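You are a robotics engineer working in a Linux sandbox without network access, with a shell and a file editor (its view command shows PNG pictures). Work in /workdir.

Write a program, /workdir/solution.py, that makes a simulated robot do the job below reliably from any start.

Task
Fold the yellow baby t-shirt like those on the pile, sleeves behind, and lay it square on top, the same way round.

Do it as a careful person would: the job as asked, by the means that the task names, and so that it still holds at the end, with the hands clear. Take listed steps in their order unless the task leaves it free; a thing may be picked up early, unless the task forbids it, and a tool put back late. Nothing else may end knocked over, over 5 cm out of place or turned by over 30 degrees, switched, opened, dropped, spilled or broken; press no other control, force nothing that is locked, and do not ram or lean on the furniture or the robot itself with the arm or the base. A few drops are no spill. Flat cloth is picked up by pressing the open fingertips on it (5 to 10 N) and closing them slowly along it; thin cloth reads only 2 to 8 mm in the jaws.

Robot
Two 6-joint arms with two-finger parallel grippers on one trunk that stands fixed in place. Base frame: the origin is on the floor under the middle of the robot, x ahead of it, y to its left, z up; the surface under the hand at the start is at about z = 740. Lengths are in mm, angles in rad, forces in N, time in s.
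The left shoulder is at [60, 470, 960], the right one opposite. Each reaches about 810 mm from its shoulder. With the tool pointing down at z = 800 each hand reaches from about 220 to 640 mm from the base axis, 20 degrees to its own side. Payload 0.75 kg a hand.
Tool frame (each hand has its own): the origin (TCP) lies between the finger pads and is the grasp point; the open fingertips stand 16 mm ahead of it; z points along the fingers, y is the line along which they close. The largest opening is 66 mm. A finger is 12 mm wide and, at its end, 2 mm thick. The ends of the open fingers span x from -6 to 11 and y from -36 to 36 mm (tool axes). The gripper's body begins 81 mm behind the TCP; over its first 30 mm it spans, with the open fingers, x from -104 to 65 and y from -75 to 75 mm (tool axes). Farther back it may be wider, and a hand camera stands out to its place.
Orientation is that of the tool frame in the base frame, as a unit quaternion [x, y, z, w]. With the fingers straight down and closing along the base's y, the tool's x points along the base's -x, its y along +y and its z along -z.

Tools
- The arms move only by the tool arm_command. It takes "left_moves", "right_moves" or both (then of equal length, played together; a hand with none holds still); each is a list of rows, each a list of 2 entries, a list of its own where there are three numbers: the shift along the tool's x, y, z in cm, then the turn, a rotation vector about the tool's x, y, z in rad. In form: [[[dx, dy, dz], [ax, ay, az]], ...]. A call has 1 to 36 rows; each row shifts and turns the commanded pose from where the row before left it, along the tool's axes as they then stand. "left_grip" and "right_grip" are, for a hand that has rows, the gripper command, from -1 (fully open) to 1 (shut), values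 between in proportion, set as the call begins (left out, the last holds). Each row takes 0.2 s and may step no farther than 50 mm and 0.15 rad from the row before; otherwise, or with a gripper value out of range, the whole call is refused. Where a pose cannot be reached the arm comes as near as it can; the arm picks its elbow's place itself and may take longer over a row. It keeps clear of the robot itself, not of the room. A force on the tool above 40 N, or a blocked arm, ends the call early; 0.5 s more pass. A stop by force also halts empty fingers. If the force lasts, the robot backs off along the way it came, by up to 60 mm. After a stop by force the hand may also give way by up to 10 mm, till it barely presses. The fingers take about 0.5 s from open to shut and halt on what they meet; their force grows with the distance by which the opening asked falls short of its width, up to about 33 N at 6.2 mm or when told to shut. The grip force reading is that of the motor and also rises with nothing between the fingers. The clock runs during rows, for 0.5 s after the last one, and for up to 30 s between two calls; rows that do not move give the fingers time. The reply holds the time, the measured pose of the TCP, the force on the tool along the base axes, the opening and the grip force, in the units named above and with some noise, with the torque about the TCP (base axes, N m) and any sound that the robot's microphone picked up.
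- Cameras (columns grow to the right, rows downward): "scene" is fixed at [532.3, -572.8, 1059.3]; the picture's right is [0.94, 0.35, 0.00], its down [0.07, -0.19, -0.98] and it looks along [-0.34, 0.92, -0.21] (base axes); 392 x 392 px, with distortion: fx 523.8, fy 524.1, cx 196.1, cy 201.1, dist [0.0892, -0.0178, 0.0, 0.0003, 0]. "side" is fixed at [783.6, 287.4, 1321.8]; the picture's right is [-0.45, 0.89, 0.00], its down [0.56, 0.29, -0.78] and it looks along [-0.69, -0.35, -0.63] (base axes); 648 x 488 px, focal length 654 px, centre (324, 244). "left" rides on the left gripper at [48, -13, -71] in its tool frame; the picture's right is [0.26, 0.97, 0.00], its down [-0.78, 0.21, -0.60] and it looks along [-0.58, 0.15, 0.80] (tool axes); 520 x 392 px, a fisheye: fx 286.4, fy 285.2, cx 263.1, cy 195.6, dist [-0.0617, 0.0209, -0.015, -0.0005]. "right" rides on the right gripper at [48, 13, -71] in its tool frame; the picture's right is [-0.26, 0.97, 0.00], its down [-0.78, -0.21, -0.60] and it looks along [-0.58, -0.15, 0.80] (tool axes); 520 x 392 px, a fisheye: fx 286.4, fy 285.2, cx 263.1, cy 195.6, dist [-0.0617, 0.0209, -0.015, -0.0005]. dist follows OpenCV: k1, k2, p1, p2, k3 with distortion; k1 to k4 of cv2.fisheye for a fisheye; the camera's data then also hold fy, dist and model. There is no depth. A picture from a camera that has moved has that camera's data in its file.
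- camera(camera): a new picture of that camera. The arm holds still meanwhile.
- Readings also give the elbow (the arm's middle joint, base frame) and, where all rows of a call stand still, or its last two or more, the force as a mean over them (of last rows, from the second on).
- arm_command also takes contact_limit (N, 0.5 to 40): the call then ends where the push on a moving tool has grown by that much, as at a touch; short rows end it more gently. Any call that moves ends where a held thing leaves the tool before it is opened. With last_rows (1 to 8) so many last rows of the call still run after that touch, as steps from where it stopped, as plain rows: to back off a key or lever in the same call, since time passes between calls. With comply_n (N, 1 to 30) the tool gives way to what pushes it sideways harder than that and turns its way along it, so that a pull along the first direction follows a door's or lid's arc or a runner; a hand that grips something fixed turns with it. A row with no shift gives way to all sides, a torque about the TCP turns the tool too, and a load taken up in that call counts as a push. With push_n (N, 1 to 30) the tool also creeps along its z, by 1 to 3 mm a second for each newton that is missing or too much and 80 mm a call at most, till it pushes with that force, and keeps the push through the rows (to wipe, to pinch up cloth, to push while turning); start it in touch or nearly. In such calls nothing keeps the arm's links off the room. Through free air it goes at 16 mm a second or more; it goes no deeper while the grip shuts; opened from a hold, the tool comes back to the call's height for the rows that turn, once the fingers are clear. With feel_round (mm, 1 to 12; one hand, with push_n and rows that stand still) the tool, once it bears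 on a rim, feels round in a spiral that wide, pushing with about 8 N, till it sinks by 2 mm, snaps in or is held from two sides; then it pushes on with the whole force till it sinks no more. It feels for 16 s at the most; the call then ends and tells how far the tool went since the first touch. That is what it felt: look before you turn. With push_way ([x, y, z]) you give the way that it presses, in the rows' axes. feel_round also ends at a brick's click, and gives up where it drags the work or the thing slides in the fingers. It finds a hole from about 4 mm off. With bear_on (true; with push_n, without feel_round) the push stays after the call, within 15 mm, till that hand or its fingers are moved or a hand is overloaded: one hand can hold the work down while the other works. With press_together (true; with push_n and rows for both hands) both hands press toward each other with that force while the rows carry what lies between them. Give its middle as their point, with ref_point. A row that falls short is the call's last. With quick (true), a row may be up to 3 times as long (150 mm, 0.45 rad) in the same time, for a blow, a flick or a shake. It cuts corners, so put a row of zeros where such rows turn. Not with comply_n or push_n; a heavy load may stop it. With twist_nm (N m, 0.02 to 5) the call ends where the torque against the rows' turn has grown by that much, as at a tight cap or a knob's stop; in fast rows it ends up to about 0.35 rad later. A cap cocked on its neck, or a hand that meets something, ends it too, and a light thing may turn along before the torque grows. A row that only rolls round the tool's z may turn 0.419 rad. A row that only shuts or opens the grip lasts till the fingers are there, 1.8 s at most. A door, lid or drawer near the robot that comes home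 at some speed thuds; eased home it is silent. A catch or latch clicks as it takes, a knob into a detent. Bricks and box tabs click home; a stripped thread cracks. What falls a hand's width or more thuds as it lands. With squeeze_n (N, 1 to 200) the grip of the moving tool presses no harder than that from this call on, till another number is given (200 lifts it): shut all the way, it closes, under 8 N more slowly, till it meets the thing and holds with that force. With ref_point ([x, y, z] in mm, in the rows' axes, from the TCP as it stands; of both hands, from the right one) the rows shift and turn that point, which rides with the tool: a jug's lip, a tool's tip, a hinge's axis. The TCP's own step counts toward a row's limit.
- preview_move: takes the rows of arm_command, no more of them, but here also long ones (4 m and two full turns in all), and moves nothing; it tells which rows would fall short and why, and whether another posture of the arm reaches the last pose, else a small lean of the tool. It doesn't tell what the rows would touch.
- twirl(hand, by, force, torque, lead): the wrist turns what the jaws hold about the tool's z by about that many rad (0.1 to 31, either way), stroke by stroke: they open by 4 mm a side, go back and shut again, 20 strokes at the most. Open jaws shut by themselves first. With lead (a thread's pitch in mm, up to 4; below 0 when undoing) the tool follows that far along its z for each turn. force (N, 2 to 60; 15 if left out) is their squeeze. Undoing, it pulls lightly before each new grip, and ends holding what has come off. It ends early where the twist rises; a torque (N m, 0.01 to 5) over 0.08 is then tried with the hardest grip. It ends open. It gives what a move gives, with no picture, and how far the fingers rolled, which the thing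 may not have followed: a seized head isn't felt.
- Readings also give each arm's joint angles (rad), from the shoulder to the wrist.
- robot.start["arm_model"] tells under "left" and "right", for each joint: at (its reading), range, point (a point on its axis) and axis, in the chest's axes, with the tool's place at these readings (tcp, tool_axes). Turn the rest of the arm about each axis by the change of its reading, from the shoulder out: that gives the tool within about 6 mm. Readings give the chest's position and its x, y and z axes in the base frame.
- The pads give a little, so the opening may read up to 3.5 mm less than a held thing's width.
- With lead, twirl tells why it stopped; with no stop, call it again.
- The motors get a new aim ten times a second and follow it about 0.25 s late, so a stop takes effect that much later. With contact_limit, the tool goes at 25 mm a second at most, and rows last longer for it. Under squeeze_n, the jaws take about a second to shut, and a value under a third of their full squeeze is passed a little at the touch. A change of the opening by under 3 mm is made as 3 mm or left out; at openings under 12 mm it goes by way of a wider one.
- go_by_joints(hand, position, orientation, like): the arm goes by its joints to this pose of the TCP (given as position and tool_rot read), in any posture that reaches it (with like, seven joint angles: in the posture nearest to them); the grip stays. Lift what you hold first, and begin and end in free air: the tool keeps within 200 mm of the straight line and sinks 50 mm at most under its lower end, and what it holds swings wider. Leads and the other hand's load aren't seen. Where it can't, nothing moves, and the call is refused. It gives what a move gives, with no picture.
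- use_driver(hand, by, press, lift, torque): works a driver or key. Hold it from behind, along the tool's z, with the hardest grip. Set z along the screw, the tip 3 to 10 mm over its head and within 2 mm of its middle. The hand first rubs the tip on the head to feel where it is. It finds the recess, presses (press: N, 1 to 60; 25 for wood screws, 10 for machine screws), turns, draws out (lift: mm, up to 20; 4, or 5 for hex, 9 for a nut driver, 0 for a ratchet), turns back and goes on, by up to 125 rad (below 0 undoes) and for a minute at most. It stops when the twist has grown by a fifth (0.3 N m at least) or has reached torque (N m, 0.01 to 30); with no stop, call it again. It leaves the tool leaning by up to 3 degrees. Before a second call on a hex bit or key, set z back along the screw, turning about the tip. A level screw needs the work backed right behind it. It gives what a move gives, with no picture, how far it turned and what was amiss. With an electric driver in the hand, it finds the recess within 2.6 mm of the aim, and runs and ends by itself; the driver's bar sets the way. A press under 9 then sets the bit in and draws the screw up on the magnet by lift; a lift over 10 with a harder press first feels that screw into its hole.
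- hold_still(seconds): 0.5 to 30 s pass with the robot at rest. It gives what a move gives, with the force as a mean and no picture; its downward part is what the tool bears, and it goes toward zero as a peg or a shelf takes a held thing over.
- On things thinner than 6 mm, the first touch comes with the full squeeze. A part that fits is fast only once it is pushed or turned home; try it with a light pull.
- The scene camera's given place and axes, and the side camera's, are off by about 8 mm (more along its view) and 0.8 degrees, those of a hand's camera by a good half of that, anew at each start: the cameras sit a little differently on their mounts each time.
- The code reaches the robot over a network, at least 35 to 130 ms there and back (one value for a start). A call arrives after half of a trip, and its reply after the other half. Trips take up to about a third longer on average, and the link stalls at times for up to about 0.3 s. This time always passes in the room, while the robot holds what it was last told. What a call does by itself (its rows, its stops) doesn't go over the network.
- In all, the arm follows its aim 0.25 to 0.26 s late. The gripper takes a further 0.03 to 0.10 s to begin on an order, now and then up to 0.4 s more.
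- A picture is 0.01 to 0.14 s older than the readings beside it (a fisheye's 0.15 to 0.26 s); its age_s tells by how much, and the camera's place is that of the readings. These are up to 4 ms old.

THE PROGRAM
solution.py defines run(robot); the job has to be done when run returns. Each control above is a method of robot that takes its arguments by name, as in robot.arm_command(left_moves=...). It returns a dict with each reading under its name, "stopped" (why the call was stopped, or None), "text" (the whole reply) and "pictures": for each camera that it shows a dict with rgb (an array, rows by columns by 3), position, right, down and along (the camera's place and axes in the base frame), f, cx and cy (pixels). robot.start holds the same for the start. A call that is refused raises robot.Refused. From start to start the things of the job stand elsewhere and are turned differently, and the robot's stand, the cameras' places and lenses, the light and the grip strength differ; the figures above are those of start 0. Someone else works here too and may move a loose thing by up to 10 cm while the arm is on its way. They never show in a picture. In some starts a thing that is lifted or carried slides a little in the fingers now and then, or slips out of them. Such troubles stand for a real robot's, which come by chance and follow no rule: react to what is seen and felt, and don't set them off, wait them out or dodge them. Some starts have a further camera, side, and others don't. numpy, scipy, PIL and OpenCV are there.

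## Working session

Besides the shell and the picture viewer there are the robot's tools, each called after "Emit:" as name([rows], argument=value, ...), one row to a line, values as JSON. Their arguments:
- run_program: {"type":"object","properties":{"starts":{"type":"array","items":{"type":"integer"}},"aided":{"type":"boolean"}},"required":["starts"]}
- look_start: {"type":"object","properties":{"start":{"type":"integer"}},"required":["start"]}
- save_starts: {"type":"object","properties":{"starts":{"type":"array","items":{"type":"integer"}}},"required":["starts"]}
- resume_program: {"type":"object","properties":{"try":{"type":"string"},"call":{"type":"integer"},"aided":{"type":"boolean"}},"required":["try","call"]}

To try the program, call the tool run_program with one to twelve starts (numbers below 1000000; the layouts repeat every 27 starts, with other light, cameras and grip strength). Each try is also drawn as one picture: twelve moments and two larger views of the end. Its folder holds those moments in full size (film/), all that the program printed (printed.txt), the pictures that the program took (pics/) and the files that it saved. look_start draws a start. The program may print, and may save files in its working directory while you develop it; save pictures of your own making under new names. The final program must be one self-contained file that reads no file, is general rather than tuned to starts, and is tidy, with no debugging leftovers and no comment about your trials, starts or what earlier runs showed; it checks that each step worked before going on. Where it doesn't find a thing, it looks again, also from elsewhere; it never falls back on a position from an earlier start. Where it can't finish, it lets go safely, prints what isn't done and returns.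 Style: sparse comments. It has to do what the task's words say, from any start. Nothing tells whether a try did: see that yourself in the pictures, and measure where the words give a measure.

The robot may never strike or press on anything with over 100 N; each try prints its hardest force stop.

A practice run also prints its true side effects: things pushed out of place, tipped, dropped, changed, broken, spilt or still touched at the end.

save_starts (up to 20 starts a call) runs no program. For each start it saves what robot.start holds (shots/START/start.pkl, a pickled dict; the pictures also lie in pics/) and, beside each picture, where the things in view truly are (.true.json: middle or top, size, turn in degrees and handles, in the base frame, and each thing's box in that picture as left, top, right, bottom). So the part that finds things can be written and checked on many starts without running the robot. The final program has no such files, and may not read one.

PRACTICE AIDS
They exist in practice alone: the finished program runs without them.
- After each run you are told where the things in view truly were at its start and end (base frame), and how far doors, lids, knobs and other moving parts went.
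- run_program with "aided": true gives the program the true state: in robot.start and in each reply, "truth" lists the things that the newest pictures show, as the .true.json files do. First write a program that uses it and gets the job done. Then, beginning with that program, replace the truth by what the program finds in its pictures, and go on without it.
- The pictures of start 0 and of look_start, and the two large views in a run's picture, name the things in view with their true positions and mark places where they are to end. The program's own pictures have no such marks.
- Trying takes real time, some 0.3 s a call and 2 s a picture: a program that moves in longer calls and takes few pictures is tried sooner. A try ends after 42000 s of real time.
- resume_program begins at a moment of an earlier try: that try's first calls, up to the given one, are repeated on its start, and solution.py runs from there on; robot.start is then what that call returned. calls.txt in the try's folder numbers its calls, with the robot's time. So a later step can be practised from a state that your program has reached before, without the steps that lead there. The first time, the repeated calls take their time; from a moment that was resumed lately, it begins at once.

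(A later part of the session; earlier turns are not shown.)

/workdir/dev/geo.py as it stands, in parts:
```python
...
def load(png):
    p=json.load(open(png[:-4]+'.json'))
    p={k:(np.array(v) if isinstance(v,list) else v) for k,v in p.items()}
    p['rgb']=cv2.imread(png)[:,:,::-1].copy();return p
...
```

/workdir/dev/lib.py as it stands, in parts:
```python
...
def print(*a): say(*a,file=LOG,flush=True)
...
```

```bash
cd /workdir; cat src/b_fold.py; cat dev/hook.py dev/mk2.py dev/f1.py dev/v1.py
```

```text
class Footprint:
    """The yellow cloth as seen from above, in a frame."""

    def __init__(self, shots, frame, height):
        self.frame, self.u, self.v = frame, np.arange(-160, 480, 2.0), np.arange(-280, 282, 2.0)
        cloth, other = top_view(shots, "yellow", frame, height, self.u, self.v)
        mask = cv2.morphologyEx(((cloth > 0) & (other == 0)).astype("u1"), cv2.MORPH_OPEN, np.ones((3, 3), "u1"))
        loops = cv2.findContours(mask, cv2.RETR_EXTERNAL, cv2.CHAIN_APPROX_NONE)[0]
        if not loops or max(map(cv2.contourArea, loops)) < 2000:
            raise Unfinished("the shirt is not where it should be")
        self.mask = cv2.drawContours(0 * mask, [max(loops, key=cv2.contourArea)], -1, 1, -1) > 0

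    def side(self, sign, u0, u1, rank=50):
        """How far the left (+1) or right (-1) edge lies out between u0 and u1."""
        rows = self.mask[(self.u >= u0) & (self.u <= u1)]
        reach = [np.max(sign * self.v[row]) + 1 for row in rows if row.any()]
        return np.percentile(reach, rank) if reach else 0.0

    def end(self, sign, v0, v1, rank=50):
        """The u of the far (+1) or near (-1) edge between v0 and v1."""
        columns = self.mask.T[(self.v >= v0) & (self.v <= v1)]
        reach = [np.max(sign * self.u[column]) + 1 for column in columns if column.any()]
        return sign * np.percentile(reach, rank) if reach else 0.0

    def centred(self, u0, u1):
        """The frame on the middle line of the stretch from u0 to u1."""
        stations = np.linspace(u0, u1, 9)
        middles = [(self.side(1, u - 8, u + 8) - self.side(-1, u - 8, u + 8)) / 2 for u in stations]
        slope, shift = np.polyfit(stations, middles, 1)
        return self.frame.moved(0, shift, np.degrees(np.arctan(slope)))


# ---------------------------------------------------------------- folding

WORK = Frame(282, 12, 0)
P = dict(w1=80, w2=82, tuck=85, inset=22, hold=190, grip=1, roll_open=56, tuck_open=44, side_open=42, force=6.5)


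def both(x, y, z, yaw, pitch):
    return {h: (np.array([x, SIDE[h] * y, z], float), pointing(SIDE[h] * yaw, pitch)) for h in HANDS}


def survey(hands):
    hands.go(both(340, 130, 1030, 0, -15), opening=66)
    return hands.shoot()


def find_shirt(hands):
    """Looks at the open shirt from three places, which also calibrates arms and cameras."""
    for shift in (0, 60, -40):
        shots = []
        for pose in (both(410 + shift, 185, 1000, -90, -15), both(420 + shift, 135, 885, -90, 15)):
            hands.go(pose, opening=66)
            shots += hands.shoot()
        shots += survey(hands)
        frame = search(shots, "yellow", SHIRT, 2, range(-180, 180, 6))
        if frame:
            frame, agreement = calibrate(list(hands.arms.values()), shots, frame)
            note("calibration", agreement, frame, [a.error for a in hands.arms.values()])
            if agreement > 0.55:
                return frame
    raise Unfinished("no open yellow shirt was found")


def pinch(hands, poses, opening, least, force=6.5):
    """Presses the open fingertips on the cloth and closes them. Gives where they hold it."""
    todo = list(poses)
    for attempt in range(4):
        def above(height):
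            # Under load the fingertips creep away from the shoulder.
            return {h: (poses[h][0] + UP * height + 4 * (hands.arms[h].shoulder - poses[h][0]) * [1, 1, 0]
                        / hands.arms[h].radius(poses[h][0]), poses[h][1]) for h in todo}

        if attempt:
            hands.grip(todo, opening)
        hands.go(above(45 if attempt else 75), above(12), opening=min(66, opening + 5 * attempt))
        hands.settle(above(10))
        hands.press(todo, min(10, force + 1.5 * attempt))
        hands.grip(todo, 0)
        note("bite", {h: (hands.opening(h), hands.tip(h)[0] - poses[h][0]) for h in todo})
        todo = [h for h in todo if hands.opening(h) < (least if attempt < 2 else 1.0)]
        if not todo:
            return {h: hands.tip(h)[0] for h in poses}
    raise Unfinished("the cloth could not be picked up")


def holding(hands):
    return all(hands.opening(h) > 0.6 for h in HANDS)


def side_grips(frame, sign, v, hem_u=26, shoulder_u=312):
    """Poses at hem and shoulder on one side, by shift inward, heights and twist."""
    far, near = HANDS[::sign]

    def at(inward=0, z_far=0, z_near=0, twist=0, frame=frame):
        return {far: (frame(shoulder_u, sign * (v - inward), z_far), pointing(frame.heading - 20 * sign * twist, 25)),
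                near: (frame(hem_u, sign * (v - inward), z_near), pointing(frame.heading + 20 * sign * twist, 5))}
    return at


def slide(hands, frame, goal):
    """Draws the open shirt over the table by two places on its leading edge."""
    du, dv = frame.local(goal(190, 0)) - [190, 0]
    shoulders = {h: frame(312, SIDE[h] * 90) for h in HANDS}
    if abs(dv) < 1.2 * du and all(hands.arms[h].radius(shoulders[h]) < 690 for h in HANDS):
        spots = {h: (312, SIDE[h] * 90, -15 * SIDE[h], 25) for h in HANDS}
    else:
        sign = 1 if dv > 0 else -1
        far, near = HANDS[::sign]
        hem_u = next((u for u in range(40, 120, 5) if frame(u, sign * 95)[0] > 262), 120)
        far_u = next((u for u in range(305, 240, -5) if hands.arms[far].radius(frame(u, sign * 105)) < 690), 240)
        spots = {far: (far_u, sign * 105, -15 * sign, 25), near: (hem_u, sign * 95, 15 * sign, 5)}

    def at(place, z):
        return {h: (place(u, v, z), pointing(place.heading + yaw, pitch)) for h, (u, v, yaw, pitch) in spots.items()}

    pinch(hands, at(frame, 0), 38, 1.8)
    hands.go(at(frame, 22), at(frame.toward(goal, 0.5), 18), at(goal, 12), at(goal, 0), step=22)
    hands.grip(HANDS, 40)
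    hands.rise(HANDS, 80)


def arrange(hands, frame):
    """Brings the open shirt to where both hands reach all of it."""
    for _ in range(3):
        middle = WORK.local(frame(170, 0)) - [170, 0]
        if -10 < middle[0] < 20 and abs(middle[1]) < 22 and abs(frame.heading) < 5:
            break
        slide(hands, frame, WORK)
        shots = survey(hands)
        frame = search(shots, "yellow", SHIRT, 2, range(-60, 61, 6))
        if not frame:
            raise Unfinished("the shirt no longer lies open")
        frame, agreement = match(shots, "yellow", SHIRT, 2, frame)
        note("slid", agreement, frame)
        show(shots, frame, 2)
    return frame


def fold_side(hands, frame, sign, v):
    """Lifts one side along the fold's line, so that it hangs, and lays the body back over it."""
    at = side_grips(frame, sign, v)
    pinch(hands, at(twist=1), P["side_open"], 2.8, P["force"])
    hands.go(at(25, 75, 75), at(105, 155, 115), step=25)
    peek()
    hands.go(at(65, 115, 62), at(15, 65, 38), at(-8, 30, 22), at(-15, 6, 6), step=20)
    hands.grip(HANDS, 30)
    hands.go(at(-30, 75, 75))


def across(frame, u, widths):
    """Poses of both hands facing each other across the strip, by shift along it and height."""
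    def at(du=0, z=0, out=0):
        return {h: (frame(u + du, SIDE[h] * (widths[h] + out), z), pointing(frame.heading - 90 * SIDE[h], 28))
                for h in HANDS}
    return at


def grip_widths(cloth, u):
    return {h: max(52, cloth.side(SIDE[h], u - 20, u + 20) - P["inset"]) for h in HANDS}


def tuck_hem(hands, cloth):
    """Turns the strip's hem end under."""
    length = P["tuck"]
    u = cloth.end(-1, -50, 50) + length
    at = across(cloth.frame, u, grip_widths(cloth, u))
    pinch(hands, at(z=6), P["tuck_open"], 4.0, 7)
    hands.go(at(15, 55), at(length - 5, length + 18), step=20)
    peek()
    hands.go(at(length - 25, length - 22), at(10, 30), at(-10, 14), step=15)
    hands.grip(HANDS, 33)
    hands.go(at(-20, 85, 10))


def roll_half(hands, cloth):
    """Draws the strip's middle over the tucked end, which brings the whole lower half underneath."""
    u = cloth.end(1, -60, 60, 85) - P["hold"]
    radius = u - cloth.end(-1, -50, 50)
    at = across(cloth.frame, u, grip_widths(cloth, u))
    pinch(hands, at(z=6), P["roll_open"], 4.0, 7)
    travel = 2 * radius - 12
    hands.go(at(-10, 45), at(-0.25 * travel, 0.7 * radius), at(-0.5 * travel, 0.8 * radius), step=20)
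    peek()
    hands.go(at(-0.8 * travel, 0.6 * radius), at(-travel, 38), at(-travel, 18), step=15)
    hands.grip(HANDS, 36)
    hands.go(at(-travel, 90, 25))


def fold(hands):
    frame = arrange(hands, find_shirt(hands))
    fold_side(hands, frame, -1, P["w1"])
    shots = survey(hands)
    frame, agreement = match(shots, "yellow", SHIRT, 2, frame, lambda uv: uv[:, 1] > -50)
    cloth = Footprint(shots, frame, 9)
    note("side1", agreement, frame, [cloth.side(-1, u - 15, u + 15) for u in (25, 100, 180, 250, 310)])
    show(shots, frame, 9)
    fold_side(hands, frame, 1, P["w2"])
    shots = survey(hands)
    cloth = Footprint(shots, frame, 9)
    note("side2", [[cloth.side(s, u - 15, u + 15) for u in (25, 100, 180, 250, 310)] for s in (1, -1)])
    show(shots, frame, 9)
    frame = cloth.centred(40, 300)
    tuck_hem(hands, Footprint(shots, frame, 9))
    shots = survey(hands)
    cloth = Footprint(shots, frame, 12)
    note("tuck", cloth.end(-1, -50, 50), cloth.end(1, -60, 60, 85), [[cloth.side(s, u - 15, u + 15) for u in (110, 180, 250, 310)] for s in (1, -1)])
    show(shots, frame, 12)
    roll_half(hands, cloth)
    return measure(hands, frame)


def measure(hands, frame):
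    shots = survey(hands)
    cloth = Footprint(shots, frame, 18)
    near, far = cloth.end(-1, -70, 70, 80), cloth.end(1, -60, 60, 85)
    note("bundle", near, far - near, [[cloth.side(s, u - 12, u + 12) for u in np.linspace(near + 25, far - 35, 3)] for s in (1, -1)])
    show(shots, frame, 18)
    return Footprint(shots, cloth.centred(near + 25, far - 35), 18)

import json as _json, time as _time
say=print
_LOG=open('log.txt','w');_ims=[];_H=[None];SID=None
def _f(x):
    if isinstance(x,Frame): return '<%.0f %.0f %.1f>'%(*x.origin,x.heading)
    if isinstance(x,dict): return ' '.join('%s:%s'%(k[0],_f(v)) for k,v in x.items())
        if len(x)==12 and isinstance(x,np.ndarray): x=np.r_[np.degrees(x[:9]),x[9:]]
        return '['+' '.join(map(_f,x))+']'
    if isinstance(x,(float,np.floating)): return ('%.2f' if abs(x)<1 else '%.1f' if abs(x)<10 else '%.0f')%x
    return str(x)
def note(*a):
    s=' '.join(map(_f,a));say('##',s,file=_LOG,flush=True)
    if a[0]=='bite': say('b',{k[0]:v[0] for k,v in a[1].items()},end=' ')
    elif a[0]=='calibration': say('cal',_f(a[1]),_f(a[2]))
    else: say(s)
def show(shots,frame,height,tag=''):
    u=np.arange(400,-80,-1.5);v=np.arange(240,-240,-1.5)
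    g=np.stack(np.meshgrid(u,v,indexing='ij'),-1)@frame.axes+frame.origin;g=np.dstack([g,np.full(g.shape[:2],TABLE+height)])
    acc=0;W=1e-6
    for s in shots:
        w=s.sample((~s.hidden).astype('f4'),g)*(0.02+1/(1+np.exp(np.clip(-np.sign(s.arm.shoulder[1])*v/6,-20,20))))[None]
        rgb=s.sample(s.picture['rgb'],g).astype('f4');rgb=rgb*190/np.percentile(s.picture['rgb'].reshape(-1,3),80,axis=0).max()
        acc=acc+rgb*w[...,None];W=W+w
    im=np.clip(acc/W[...,None],0,255).astype('u1')
    for y in (-81.5,0,81.5): im[::5,int((240-y)/1.5)]=(255,0,0)
    for x in range(0,400,100): im[int((400-x)/1.5),::6]=(0,0,255)
    cv2.putText(im,'%s t%.0f'%(SID,_H[0].now['time']),(3,14),0,.5,(0,0,160),1,cv2.LINE_AA)
    _ims.append(im);cv2.imwrite('top%02d.png'%len(_ims),im[:,:,::-1]);peek()
def peek():
    r=_H[0].robot;c='side' if 'side' in r.start['pictures'] else 'scene';x=r.camera(camera=c)
    for t in x.get('truth') or []:
        if 'shirt' in t['name']: say('   T',{k:t[k] for k in ('centre','own_corners','neck','top_z','yaw') if k in t},file=_LOG)
_cmd=Hands.command
def _command(self,rows,opening=None,**o):
    ok=_cmd(self,rows,opening,**o);s='t=%.1f n%d %s'%(self.now['time'],len(next(iter(rows.values()))),'push' if 'push_n' in o else '')
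    for h in rows:
        p,R=self.tip(h);a,Q=self.aim(h)
        s+=' | %s %s e%s %.1f F%s op %.1f'%(h[0],p.round().astype(int),(p-a).round().astype(int),np.degrees((R*Q.inv()).magnitude()),np.round(self.now[h+'_wrist_force']).astype(int),self.opening(h))
    extra=[l for l in self.now['text'].split('\n') if not l.startswith(('time:','left_','right_','chest ','left joints','right joints'))]
    say(s,*extra,file=_LOG,flush=True)
    if extra or not ok: say('!t%.0f'%self.now['time'],str(self.now['stopped'] or extra)[:110])
    return ok
Hands.command=_command
def begin(robot):
    global SID
    SID=TAB.get(tuple(float(x) for x in robot.start['pictures']['scene']['position']));_H[0]=Hands(robot);return _H[0]
def finish(): say('time',_H[0].now['time'])
import sys,json,glob
tab={}
for f in glob.glob('shots/*/pics/000_scene.json'):
    tab[tuple(json.load(open(f))['position'])]=int(f.split('/')[1])
s=''.join(open(f).read() for f in sorted(glob.glob('src/[a-y]_*.py')))+f'\nTAB={tab!r}\n'+open('dev/hook.py').read()
for f in sys.argv[1:]: s+=open(f).read()
open('solution.py','w').write(s)


def lift_test(hands, cloth):
    f=cloth.frame;near=cloth.end(-1,-70,70,80);g=P['grip'];S={}
    for h in HANDS:
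        s=SIDE[h];far=cloth.end(1,*sorted((s*55,s*68)));e=cloth.side(s,far-45,far-15)
        if g==1: S[h]=(far-20,s*max(54,e-22),(-90*s,28,0))
        if g==2: S[h]=(far-26,s*max(58,e-20),(0,10,-14*s))
        if g==3: S[h]=(far-26,s*max(56,e-24),(-45*s,22,0))
        if g==4: S[h]=(far-42,s*max(54,e-20),(-90*s,28,0))
        if g==5: S[h]=(far-24,s*max(58,e-16),(0,10,-35*s))
    at=lambda du,z,out=0:{h:(f(u+du,v+SIDE[h]*out,z),pointing(f.heading+o[0],o[1],o[2])) for h,(u,v,o) in S.items()}
    L=np.mean([u for u,v,o in S.values()])-near
    pinch(hands,at(0,22),66,1,9);hands.shoot()
    hands.go(at(-10,60),at(-0.45*L,0.85*L+10),at(-0.8*L,L+50),step=20);peek();note('held',[hands.opening(h) for h in HANDS])
    hands.go(at(-0.85*L,L+5),at(-0.45*L,0.8*L),at(-0.1*L,0.4*L),at(10,22),step=15);peek()
    hands.grip(HANDS,45);hands.go(at(20,100,25))
    measure(hands,f)
VAR={}
def run(robot):
    hands=begin(robot);P.update(VAR.get(SID,{}));say(SID,VAR.get(SID))
    try: lift_test(hands,fold(hands))
    except Unfinished as e: say('UNFINISHED',e)
    finally: finish()
VAR={0:dict(tuck=80,grip=1),1:dict(tuck=90,grip=2),2:dict(tuck=100,grip=3),4:dict(tuck=112,grip=4),7:dict(tuck=80,grip=5),10:dict(tuck=90,grip=1),
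 13:dict(tuck=100,grip=2),19:dict(tuck=80,grip=3),21:dict(tuck=90,grip=4),24:dict(tuck=100,grip=5),281:dict(tuck=85,grip=1,w1=76,w2=76),335:dict(tuck=95,grip=2,w1=76,w2=76)}
```

View /workdir/start0/pics/000_side.png

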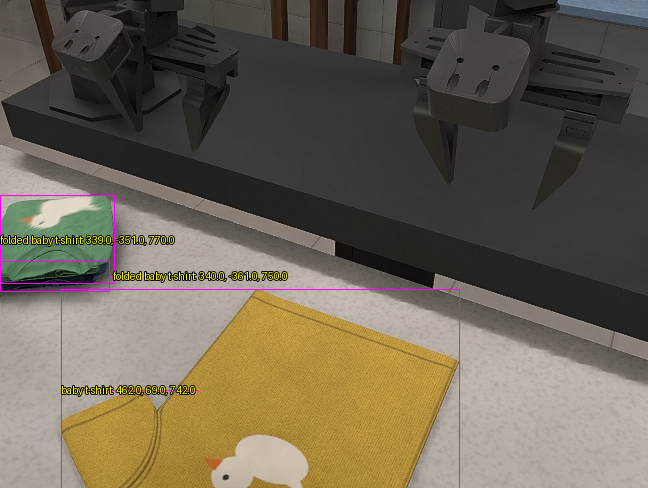

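```bash
cd /workdir; cat dev/mock.py dev/tops.py dev/crop.py dev/lay.py; python3 dev/lay.py; cat shots/0/pics/000_side.true.json | head -80
```

```text
import sys,os,pickle,importlib.util;sys.path.insert(0,'/workdir/dev');os.chdir('/workdir')
from lay import layout
import numpy as np,cv2
from scipy.spatial.transform import Rotation as Rot
i=int(sys.argv[1]);st=pickle.load(open(f'shots/{i}/start.pkl','rb'));o,U,V,piles,_=layout(i)
os.makedirs('/tmp/mock',exist_ok=True);os.chdir('/tmp/mock')
sp=importlib.util.spec_from_file_location('S','/workdir/solution.py');S=importlib.util.module_from_spec(sp);sp.loader.exec_module(S)
class Robot:
    Refused=RuntimeError
    def __init__(s):
        s.start=st;s.arms={h:S.Arm(h,st) for h in S.HANDS};s.q={h:np.array(st[h+'_joint angles'])[s.arms[h].used] for h in S.HANDS}
        s.op={h:66 for h in S.HANDS};s.t=0;s.n=0;s.mount={};s.frame=S.Frame(*o,np.degrees(np.arctan2(U[1],U[0])));s.shape=S.SHIRT;s.z=2
        s.pile=S.Frame(*piles[0]['centre'][:2],piles[0]['yaw']+90)
        for h in S.HANDS:
            p,R=s.arms[h].chain(s.q[h])[:2];c=st['pictures'][h];s.mount[h]=(R.T@(c['position']-p),R.T@np.array([c['right'],c['down'],c['along']]).T)
    def arm_command(s,**k):
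        r=dict(stopped=None,text='time:');n=0
        for h in S.HANDS:
            a=s.arms[h];p,R=a.pose(s.q[h]);p=p-R.apply(S.TIP);F=0
            rows=k.get(h+'_moves',[]);assert len(rows)<=36;n=max(n,len(rows))
            for d,w in rows:
                assert np.linalg.norm(d)<=5 and np.linalg.norm(w)<=.15
                p=p+R.apply(np.array(d)*10);R=R*Rot.from_rotvec(w);s.q[h]=a.solve(p+R.apply(S.TIP),R,s.q[h])
                lim=np.array(st['arm_model'][h]['range'])[a.used];t=p+R.apply(S.TIP)
                if (s.q[h]<lim[:,0]).any() or (s.q[h]>lim[:,1]).any() or abs(s.q[h][4])<0.2: print('LIMIT',h,s.q[h].round(2),t.round())
                if t[2]<790 and t[0]<250: print('PLATFORM',h,t.round())
            if rows and 'push_n' in k: t=p+R.apply(S.TIP);t[2]=742;s.q[h]=a.solve(t,R,s.q[h]);F=9
            if h+'_grip' in k:
                new=max(33*(1-k[h+'_grip']),15)
                if h=='left' and s.op[h]==15 and new>15: s.release()
                s.op[h]=new
            q=np.zeros(7);q[a.used]=s.q[h];r.update({h+'_joint angles':q,h+'_opening':s.op[h],h+'_wrist_force':[0,0,F]})
        s.t+=0.2*n+0.6;r['time']=s.t;return r
    def release(s):
        name=[f.function for f in __import__('inspect').stack()];H=S.SHIRT
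        if 'slide' in name: s.frame=S.WORK
        elif 'fold_side' in name: s.n+=1;s.shape=np.clip(H,[-999,-80],[999,999 if s.n==1 else 80]);s.z=6
        elif 'tuck_hem' in name: s.shape=np.clip(H,[75,-80],[999,80]);s.z=12
        elif 'roll_half' in name: s.shape=np.clip(H,[182,-80],[999,80])-[190,0];s.z=18
        elif 'carry' in name: s.frame=s.pile.moved(-82,0);s.z=55;s.on=True
    def camera(s,camera):
        if camera not in S.HANDS: return {}
        h=camera;c=dict(st['pictures'][h]);p,R=s.arms[h].chain(s.q[h])[:2];pos=p+R@s.mount[h][0];A=R@s.mount[h][1]
        c.update(position=pos,right=A[:,0],down=A[:,1],along=A[:,2]);im=np.full(c['rgb'].shape,190,'u1')
        from geo import project
        def draw(f,shape,z,col):
            X=np.array([f(*(a+(b-a)*t),z) for a,b in zip(shape,shape[1:]) for t in np.arange(0,1,.05)]);uv,ok=project(c,X)
            if ok.sum()>3: cv2.fillPoly(im,[np.int32(uv[ok]*16)],col,cv2.LINE_AA,4)
        if hasattr(S,'PILE'): draw(s.pile,S.PILE,33,(90,170,110))
        draw(s.frame,s.shape,s.z,(200,165,50))
        m=cv2.morphologyEx((c['rgb'].max(2)<0.42*np.percentile(c['rgb'],85)).astype('u1'),cv2.MORPH_OPEN,np.ones((5,5),'u1'))>0;im[m]=40;c['rgb']=im
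        return dict(pictures={h:c})
R=Robot();S.MOCK=R
S.run(R)
import cv2,numpy as np,sys,glob
run=sys.argv[1];sc=float(sys.argv[2]);sel=eval(sys.argv[3]);rows=[]
for s in sys.argv[4:]:
    fs=sorted(glob.glob(f'runs/{run}_start{s}/top*.png'));ims=[]
    for k in sel:
        im=cv2.imread(fs[k]) if -len(fs)<=k<len(fs) else np.zeros((320,320,3),'u1')
        ims.append(cv2.resize(im,None,fx=sc,fy=sc,interpolation=cv2.INTER_AREA))
    rows.append(np.hstack(ims))
per=max(1,int(1950/rows[0].shape[1]))
while len(rows)%per: rows.append(rows[0]*0)
cv2.imwrite('dev/v.png',np.vstack([np.hstack(rows[i:i+per]) for i in range(0,len(rows),per)]))
import sys;sys.path.insert(0,'dev')
from geo import *
# crop.py cols size x y z half files...
cols,size=int(sys.argv[1]),int(sys.argv[2]);X=np.array(list(map(float,sys.argv[3:6])));half=float(sys.argv[6]);ims=[]
for f in sys.argv[7:]:
    p=load(f);c,_=project(p,X);r=half*p['f']/np.linalg.norm(X-p['position']);k=size/2/r
    im=cv2.warpAffine(p['rgb'],np.array([[k,0,size/2-k*c[0]],[0,k,size/2-k*c[1]]]),(size,size),flags=cv2.INTER_CUBIC)
    im=np.clip(im*(200/max(np.percentile(im,85),1)),0,255).astype('u1')
    cv2.putText(im,f.split('/')[1].split('start')[-1]+' '+f.split('/')[-1][:-4],(3,14),0,.5,(255,0,0),1,cv2.LINE_AA);ims.append(im)
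while len(ims)%cols: ims.append(ims[0]*0)
cv2.imwrite('dev/v.png',np.vstack([np.hstack(ims[i:i+cols]) for i in range(0,len(ims),cols)])[:,:,::-1])
import sys;sys.path.insert(0,'dev')
from geo import *
def layout(i):
    T=truth(i);t=[t for t in T if t['name']=='baby t-shirt'][0]
    c=np.array(t['own_corners'])[:,:2];h=(c[0]+c[1])/2;V=(c[0]-c[1])+(c[3]-c[2]);V/=np.linalg.norm(V);U=np.array([V[1],-V[0]])
    p=sorted([t for t in T if t['name'].startswith('folded')],key=lambda t:-t['centre'][2])
    return h-4*U,U,V,p,T
if __name__=='__main__':
  for i in range(27):
    o,U,V,p,T=layout(i);P=lambda u,v:o+u*U+v*V;r=lambda q,s:int(np.hypot(q[0]-60,q[1]-470*s))
    print(i,o.round().astype(int),int(round(np.degrees(np.arctan2(U[1],U[0])))),'shL',P(312,80).round().astype(int),r(P(312,80),1),'shR',P(312,-80).round().astype(int),r(P(312,-80),-1),'pile',p[0]['centre'][:2],p[0]['yaw']+90,r(p[0]['centre'],-1),[(t['name'][:5],t['centre'][:2]) for t in T if 'wipe' in t['name']])
0 [276  64] 1 shL [585 152] 614 shR [589  -8] 702 pile [339.0, -351.0] 36.0 303 []
1 [196   5] 9 shL [492 132] 548 shR [516 -26] 636 pile [438.0, -334.0] -5.0 401 []
2 [223 -39] -1 shL [535  37] 642 shR [ 534 -123] 587 pile [337.0, -366.0] 29.0 295 []
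3 [247 -45] -4 shL [563  16] 677 shR [ 554 -144] 591 pile [326.0, -397.0] 10.0 275 []
4 [255  42] -3 shL [570 108] 625 shR [563 -52] 654 pile [477.0, -348.0] 18.0 434 []
5 [263 -52] 0 shL [574  30] 676 shR [ 575 -130] 616 pile [443.0, -514.0] 24.0 385 []
6 [289 -69] 10 shL [583  62] 663 shR [610 -96] 664 pile [422.0, -416.0] -4.0 366 []
7 [206  68] 0 shL [518 146] 560 shR [517 -14] 645 pile [324.0, -273.0] -24.0 329 []
8 [207  -8] 6 shL [509 103] 580 shR [525 -57] 622 pile [449.0, -419.0] -16.0 392 []
9 [211 -41] 11 shL [501 100] 575 shR [533 -57] 627 pile [401.0, -439.0] -32.0 342 []
10 [ 249 -145] 11 shL [540  -8] 677 shR [ 570 -165] 594 pile [438.0, -453.0] 11.0 378 []
11 [228  19] -1 shL [542  91] 612 shR [538 -69] 624 pile [405.0, -369.0] -7.0 359 [('pack ', [730.0, 430.0])]
12 [268  97] -10 shL [589 122] 633 shR [561 -36] 662 pile [463.0, -338.0] -2.0 424 []
13 [260 -31] 6 shL [561  83] 633 shR [578 -76] 650 pile [467.0, -398.0] -10.0 413 []
14 [200 -56] -8 shL [520 -23] 673 shR [ 497 -181] 523 pile [456.0, -505.0] -29.0 397 []
15 [258  88] -14 shL [580  90] 644 shR [541 -65] 628 pile [381.0, -260.0] -19.0 383 [('pack ', [780.0, 430.0])]
16 [ 241 -105] 19 shL [510  72] 600 shR [562 -80] 635 pile [421.0, -414.0] -21.0 365 []
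17 [211 -98] 1 shL [520 -10] 665 shR [ 524 -170] 552 pile [390.0, -401.0] 39.0 337 [('pack ', [730.0, 330.0])]
18 [228 -31] 16 shL [505 133] 558 shR [550 -21] 664 pile [462.0, -306.0] 24.0 434 []
19 [ 312 -108] 4 shL [617  -5] 732 shR [ 629 -165] 645 pile [460.0, -364.0] -19.0 413 []
20 [ 279 -140] 17 shL [554  27] 663 shR [ 601 -126] 641 pile [518.0, -491.0] 3.0 458 []
21 [283 116] 2 shL [591 209] 591 shR [597  49] 746 pile [386.0, -266.0] 41.0 384 []
22 [196 103] 7 shL [496 217] 504 shR [515  58] 697 pile [322.0, -308.0] 15.0 308 []
23 [294 116] -1 shL [607 191] 614 shR [605  31] 740 pile [417.0, -300.0] 18.0 395 []
24 [ 282 -141] 26 shL [528  68] 616 shR [598 -76] 666 pile [344.0, -444.0] -6.0 285 []
25 [266 -91] 10 shL [560  41] 658 shR [ 587 -116] 634 pile [324.0, -404.0] -10.0 272 []
26 [218 -52] 2 shL [527  39] 635 shR [ 532 -121] 586 pile [470.0, -391.0] 20.0 417 []
{"time_s": 0.0, "things": [{"name": "baby t-shirt", "centre": [462.0, 69.0, 742.0], "corners": [[554.0, -138.0, 743.0], [544.0, 280.0, 743.0], [276.0, 199.0, 742.0], [283.0, -70.0, 744.0]], "top_z": 749.0, "own_corners": [[276.0, 199.0, 742.0], [283.0, -70.0, 744.0], [554.0, -138.0, 743.0], [544.0, 280.0, 743.0]], "lies_open": 1.0, "neck": [622.0, 73.0, 742.0], "box": [61, 289, 459, 488]}, {"name": "folded baby t-shirt", "centre": [339.0, -351.0, 770.0], "size": [163.0, 178.0, 20.0], "yaw": -54.0, "tilt": 0, "foot_top_z": [760.0, 780.0], "box": [0, 195, 114, 283]}, {"name": "folded baby t-shirt", "centre": [340.0, -361.0, 750.0], "size": [163.0, 178.0, 20.0], "yaw": -57.0, "tilt": 0, "foot_top_z": [738.0, 762.0], "box": [0, 261, 109, 291]}]}
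```

```bash
cd /workdir; for s in 0 1 2 4 7 10 13 19 24 281 335; do echo "== $s"; grep -E '^## (side2|tuck|bundle)' runs/015_start$s/log.txt | cut -c4-; done; python3 dev/tops.py 015 0.75 "range(-4,0)" 0 7 19 281 335 1
```

```text
== 0
side2 [[101 107 107 109 117] [87 77 63 57 53]]
tuck 45 327 [[95 95 99 105] [91 81 81 77]]
bundle -75 212 [[89 81 95] [93 101 85]]
bundle -81 248 [[107 107 95] [101 95 85]]
== 1
side2 [[99 105 111 111 103] [77 63 65 67 63]]
tuck 73 313 [[91 97 97 81] [87 87 87 64]]
bundle -19 228 [[79 91 95] [97 81 85]]
bundle -47 264 [[105 99 89] [91 103 81]]
== 2
side2 [[103 111 113 111 101] [47 49 55 59 59]]
tuck 79 327 [[81 87 89 75] [79 83 85 75]]
bundle -19 222 [[79 91 87] [73 75 75]]
bundle -35 256 [[81 97 87] [105 103 73]]
== 4
side2 [[113 125 131 139 137] [61 59 61 61 59]]
tuck 101 323 [[93 107 115 67] [23 103 103 99]]
bundle 41 212 [[93 109 89] [85 103 99]]
bundle 53 224 [[103 109 115] [95 -31 25]]
== 7
side2 [[103 109 115 119 109] [51 53 57 63 65]]
tuck 47 317 [[77 89 97 73] [83 89 93 87]]
bundle -69 224 [[79 87 77] [77 87 97]]
bundle -81 242 [[97 110 89] [87 93 83]]
== 10
side2 [[101 109 115 117 119] [37 39 43 47 49]]
tuck 67 319 [[85 87 89 71] [77 83 85 79]]
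bundle -29 218 [[79 81 85] [73 83 93]]
bundle -29 238 [[87 91 89] [85 91 91]]
== 13
side2 [[123 135 137 137 105] [61 63 61 59 59]]
tuck 75 327 [[107 107 113 79] [101 103 99 95]]
bundle -27 224 [[101 101 85] [99 99 101]]
bundle -57 260 [[127 113 81] [93 101 105]]
== 19
side2 [[113 111 109 113 117] [55 59 67 73 63]]
tuck 51 313 [[87 93 107 75] [89 89 87 53]]
bundle -51 204 [[83 97 107] [67 91 87]]
bundle -73 242 [[71 107 99] [115 107 83]]
== 24
side2 [[119 127 133 131 109] [80 65 71 67 59]]
tuck 73 323 [[99 105 113 81] [93 97 91 69]]
bundle -27 218 [[97 105 105] [79 88 87]]
bundle -47 248 [[105 105 101] [101 91 87]]
== 281
side2 [[97 107 111 109 97] [57 63 67 71 71]]
tuck 55 325 [[91 99 97 83] [83 91 93 87]]
bundle -53 216 [[83 93 93] [85 95 105]]
bundle -45 240 [[79 95 95] [97 103 107]]
== 335
side2 [[103 115 121 121 101] [69 65 65 65 61]]
tuck 63 317 [[95 103 103 85] [95 95 91 81]]
bundle -25 210 [[81 101 83] [97 93 91]]
bundle -57 248 [[91 113 79] [105 97 83]]
```

View /workdir/dev/v.png

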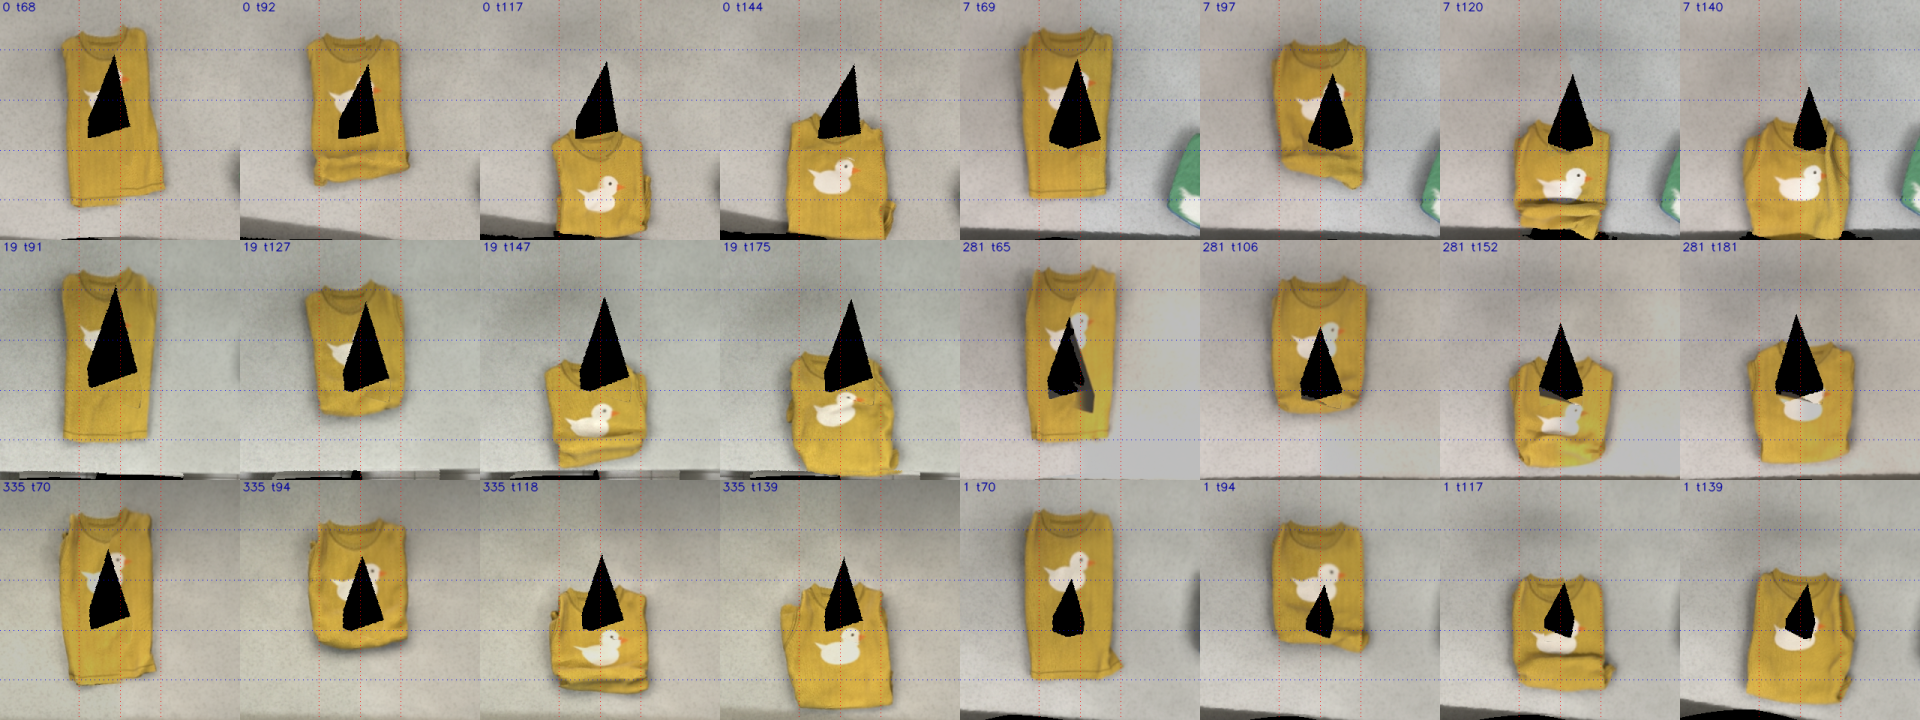

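```bash
cd /workdir; ls runs/015_start7/pics | grep png | tr '\n' ' '; python3 - <<'E'
import cv2,numpy as np,glob
fs=sorted(glob.glob('runs/015_start7/pics/*left.png'));print(fs)
ims=[cv2.imread(f) for f in (fs[1],fs[2],fs[3],fs[-4],fs[-2],fs[-1])]
cv2.imwrite('dev/v.png',np.vstack([np.hstack(ims[:3]),np.hstack(ims[3:])]))
E
```

```text
000_left.png 000_right.png 000_scene.png 000_side.png 002_left.png 003_right.png 005_left.png 006_right.png 009_left.png 010_right.png 022_left.png 023_right.png 024_side.png 032_side.png 038_left.png 039_right.png 040_side.png 048_side.png 054_left.png 055_right.png 056_side.png 064_side.png 070_left.png 071_right.png 072_side.png 080_side.png 086_left.png 087_right.png 088_side.png 094_left.png 095_right.png 098_side.png 100_side.png 105_left.png 106_right.png 107_side.png ['runs/015_start7/pics/000_left.png', 'runs/015_start7/pics/002_left.png', 'runs/015_start7/pics/005_left.png', 'runs/015_start7/pics/009_left.png', 'runs/015_start7/pics/022_left.png', 'runs/015_start7/pics/038_left.png', 'runs/015_start7/pics/054_left.png', 'runs/015_start7/pics/070_left.png', 'runs/015_start7/pics/086_left.png', 'runs/015_start7/pics/094_left.png', 'runs/015_start7/pics/105_left.png']
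```

View /workdir/dev/v.png

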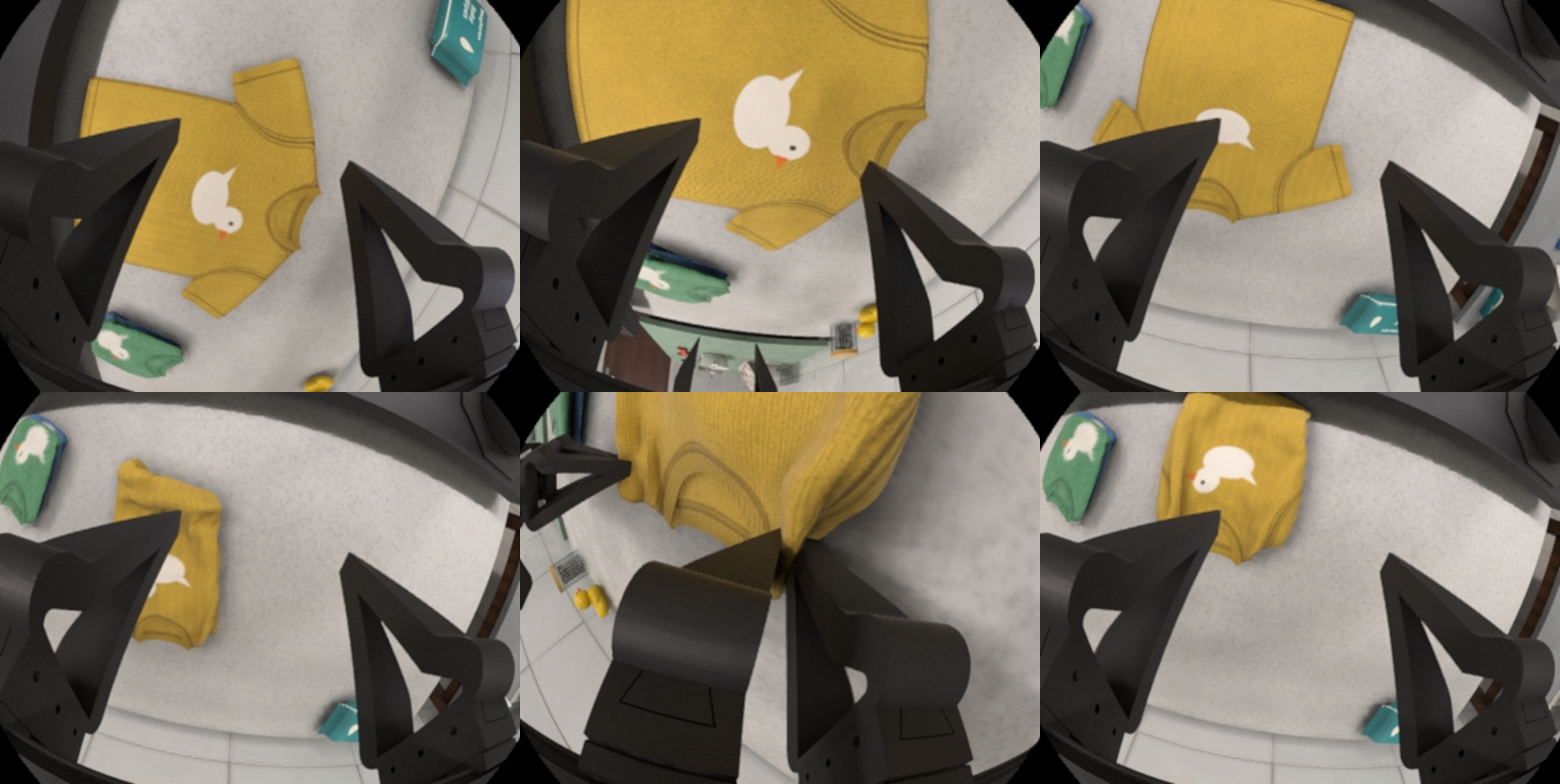

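```bash
cd /workdir; for s in 21 19 24; do echo "== $s"; grep -v '^   T' runs/015_start$s/log.txt | cut -c1-260 | sed -n '4,17p'; done; python3 - <<'E'
import pickle
st=pickle.load(open('shots/0/start.pkl','rb'));m=st['arm_model']['right']
for k in m: print(k,m[k])
E
```

```text
== 21
## calibration 0.91 <290 113 2.3> [[-0.34 1.4 -1.6 -0.35 1.3 -0.40 0.01 0.04 0.01 1.2 6.5 4.2] [-0.76 -0.19 -0.05 1.7 -0.85 -0.26 0.27 -0.06 -0.03 -1.4 -2.0 -0.27]]
t=11.0 n12  | r [511 -10 856] e[0 0 0] 0.0 F[-3 -4  1] op 38.0 | l [332  30 842] e[ 1  7 90] 2.0 F[-2 -2  3] op 38.0 right hand out of reach, approached as far as the arm can: row 9 (row 9: the arm would meet the other arm; short by 19.0 mm and 0.07 rad)
t=11.8 n3  | r [511  -6 853] e[0 0 0] 0.0 F[-3 -3  1] op 38.0 | l [333  31 839] e[ 1  8 89] 2.3 F[-3  4  0] op 38.0 right hand out of reach, approached as far as the arm can: row 1 (row 1: the arm would meet the other arm; short by 33.0 mm and 0.052 rad)
t=14.0 n8 push | r [512  -4 826] e[  1   2 -27] 0.4 F[-6 -6  2] op 38.0 | l [333  30 817] e[ 1  6 67] 2.0 F[0 0 2] op 38.0
t=15.4 n4 push | r [513  -4 813] e[  2   2 -40] 0.5 F[-6 -6  1] op 38.0 | l [330  30 805] e[-2  6 55] 1.9 F[0 0 2] op 38.0
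t=16.8 n4 push | r [516  -3 801] e[  5   3 -52] 0.5 F[-5 -7  1] op 38.0 | l [328  31 792] e[-3  7 42] 2.0 F[1 0 2] op 38.0
t=18.2 n4 push | r [518  -4 789] e[  7   2 -64] 0.6 F[-7 -8  2] op 38.0 | l [326  30 780] e[-5  6 30] 1.9 F[1 0 1] op 38.0
t=19.2 n1  | r [519  -5 788] e[ 8  1 12] 0.7 F[-6 -7  2] op 0.0 | l [324  31 778] e[-7  7  9] 2.1 F[0 1 1] op 0.0
## bite r:[0.00 [-25 -23 48]] l:[0.00 [-9.2 11 38]]
t=20.7 n1  | r [518  -5 788] e[ 7  1 11] 0.7 F[-4 -3 -1] op 38.0 | l [324  31 778] e[-7  7  9] 2.1 F[0 2 1] op 38.0
t=21.9 n3  | r [555  14 769] e[14 -1 17] 0.8 F[1 0 2] op 42.9 | l [325  30 762] e[-6  6 10] 1.9 F[1 0 3] op 42.9
t=22.7 n1  | r [549  15 762] e[0 0 0] 0.0 F[ 5  5 -1] op 42.9 | l [325  30 761] e[0 0 0] 0.0 F[0 0 1] op 42.9 left hand out of reach, approached as far as the arm can: row 1 (row 1: the arm would meet the other arm; short by 8.0 mm and 0.0 rad) right hand out 
t=24.9 n8 push | r [554  22 750] e[  5   7 -12] 0.9 F[-6 -8  8] op 42.9 | l [321  29 738] e[ -5  -1 -23] 0.4 F[1 0 3] op 42.9
t=26.4 n4 push | r [556  24 750] e[  8   9 -11] 1.3 F[-7 -8 10] op 42.9 | l [321  26 737] e[ -4  -3 -24] 0.9 F[ 0  1 12] op 42.9
== 19
## calibration 0.82 <319 -104 4.3> [[-0.61 1.2 -1.1 0.16 0.68 -1.2 0.48 0.26 0.21 0.33 -1.9 -2.7] [0.36 1.2 -1.1 -1.6 0.79 2.5 0.08 0.38 0.26 3.2 5.4 -4.0]]
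t=11.7 n12  | l [577  26 764] e[0 0 0] 0.0 F[-4  5  2] op 37.9 | r [356  -9 758] e[6 1 6] 0.4 F[0 1 3] op 37.9 left hand out of reach, approached as far as the arm can: row 12 (row 12: the arm would meet the other arm; short by 12.0 mm and 0.0 rad)
t=12.5 n1  | l [580  25 752] e[2 2 2] 0.5 F[-3  4  2] op 37.9 | r [349 -13 749] e[-1 -3 -1] 0.5 F[3 5 0] op 37.9
t=14.8 n8 push | l [585  18 744] e[ 7 -5 -6] 1.1 F[-5  7  8] op 37.9 | r [348 -10 738] e[ -2   0 -12] 1.2 F[1 0 8] op 37.9
t=20.4 n1  | l [585  17 742] e[ 7 -6 10] 1.3 F[0 0 4] op 1.8 | r [348  -9 738] e[-1  1 12] 1.5 F[0 0 7] op 3.6
## bite l:[1.8 [4.5 -3.2 2.0]] r:[3.6 [-3.3 -2.9 -1.6]]
t=22.8 n9  | l [555 107 740] e[  3 -10   0] 0.9 F[ 5 -4  2] op 1.8 | r [318 106 744] e[-4 -1  4] 0.7 F[1 1 2] op 3.6
t=25.1 n1  | l [554 106 740] e[  2 -11   0] 0.9 F[-1  0  2] op 39.1 | r [318 106 744] e[-4 -1  4] 1.0 F[ 1 -1  4] op 39.5
t=26.1 n2  | l [551 113 809] e[ -1  -4 -11] 0.5 F[ 6 -5 -2] op 39.8 | r [315  98 801] e[ -7  -9 -19] 2.7 F[ 1  2 -3] op 39.8
t=28.3 n8  | l [ 345  131 1019] e[  5   1 -11] 0.5 F[ 0  0 -3] op 65.8 | r [ 330 -134 1018] e[-10  -4 -12] 1.7 F[ 0  0 -2] op 65.7
## slid 0.61 <270 35 -7.4>
t=31.4 n10  | l [588  80 752] e[-1 -7  0] 0.4 F[-8  7  2] op 37.8 | r [554 -95 762] e[-11   2  10] 0.5 F[2 1 3] op 37.7
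t=32.2 n1  | l [589  85 745] e[ 1 -1 -5] 0.3 F[ 5 -5 -1] op 37.8 | r [ 561 -100  753] e[-4 -3  3] 0.5 F[-6 -6  2] op 37.7
t=34.5 n8 push | l [593  82 740] e[  5  -4 -10] 1.4 F[-8  6  8] op 37.9 | r [565 -97 741] e[ 0  0 -9] 0.8 F[-7 -5  7] op 37.7
== 24
## calibration 0.87 <284 -137 26.7> [[1.1 1.7 -0.76 -3.5 1.1 -2.8 -0.73 -0.56 -0.33 -1.1 5.2 -15] [0.66 1.3 -1.1 -0.92 0.98 1.8 -0.48 -0.19 -0.08 -0.20 3.3 -7.0]]
t=11.3 n12  | l [522  87 760] e[3 1 8] 0.6 F[0 0 2] op 38.0 | r [600 -78 750] e[ 0  1 -2] 0.8 F[-9 -6  2] op 38.0
t=12.1 n1  | l [519  85 757] e[ 0 -1  7] 0.5 F[ 2 -1  2] op 38.0 | r [602 -77 749] e[ 2  2 -1] 0.2 F[2 3 2] op 38.0
t=14.2 n8 push | l [517  85 734] e[ -2  -2 -16] 0.4 F[-5  6  7] op 38.0 | r [604 -75 738] e[  4   4 -12] 0.7 F[-8 -5  7] op 38.0
t=19.9 n1  | l [519  81 734] e[-1 -5 12] 1.1 F[-4  3  4] op 3.2 | r [605 -73 738] e[ 5  7 13] 1.3 F[2 2 5] op 2.6
## bite l:[3.2 [-3.8 -2.5 -5.8]] r:[2.6 [2.0 4.5 -1.5]]
t=22.0 n8  | l [585  96 745] e[-9 -6  5] 0.6 F[-8  5  2] op 3.1 | r [595 -77 741] e[1 1 1] 0.7 F[-8 -6  2] op 2.6
t=23.0 n1  | l [586  98 745] e[-8 -4  5] 0.9 F[-9  6  2] op 40.0 | r [596 -78 740] e[2 0 0] 0.5 F[-6 -5  2] op 39.6
t=24.1 n2  | l [584 101 808] e[-10  -1 -12] 1.7 F[ 6 -4 -2] op 40.0 | r [594 -81 801] e[  0  -3 -19] 2.0 F[ 1  0 -3] op 39.6
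t=26.5 n8  | l [ 338  129 1026] e[-2 -1 -4] 0.9 F[ 0  0 -3] op 66.0 | r [ 346 -131 1024] e[ 6 -1 -6] 0.8 F[5 5 2] op 65.7
## slid 0.72 <309 -49 13.0>
t=29.5 n10  | l [573 121 762] e[-6 -4 10] 0.6 F[1 0 2] op 38.0 | r [332  50 759] e[8 0 7] 0.7 F[0 1 3] op 37.6
t=30.3 n1  | l [576 125 754] e[-3  0  4] 0.6 F[-7  6  3] op 38.0 | r [324  48 750] e[ 0 -1  0] 0.5 F[2 4 1] op 37.6
t=32.5 n8 push | l [580 122 733] e[  1  -3 -17] 0.8 F[-7  5  5] op 38.0 | r [322  49 734] e[ -2   0 -16] 0.9 F[1 1 4] op 37.6
at [0.90809, 0.30334, 0.0, 1.38701, 0.00192, 1.47271, 0.90234]
range [[-3.05433, 3.05433], [-1.81514, 1.22173], [0.0, 0.0], [0.03491, 3.10669], [-3.05433, 3.05433], [-1.8326, 2.19911], [-3.05433, 3.05433]]
point [[60.0, -470.0, -48.0], [60.0, -470.0, 0.0], [60.0, -470.0, 0.0], [150.1, -354.6, 268.5], [272.3, -198.0, 244.7], [333.4, -119.8, 232.7], [331.8, -121.4, 128.0]]
axis [[0.0, 0.0, 1.0], [-0.7883, 0.6153, 0.0], [0.0, 0.0, 0.0], [-0.7883, 0.6153, 0.0], [0.6109, 0.7827, -0.1193], [-0.7882, 0.6155, 0.0019], [-0.0147, -0.0158, -0.9998]]
slides [False, False, False, False, False, False, False]
tcp [330.5, -122.9, 33.1]
tool_axes [[-0.9999, -0.0046, 0.014], [-0.0048, 0.9999, -0.0157], [-0.0139, -0.0158, -0.9998]]
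```

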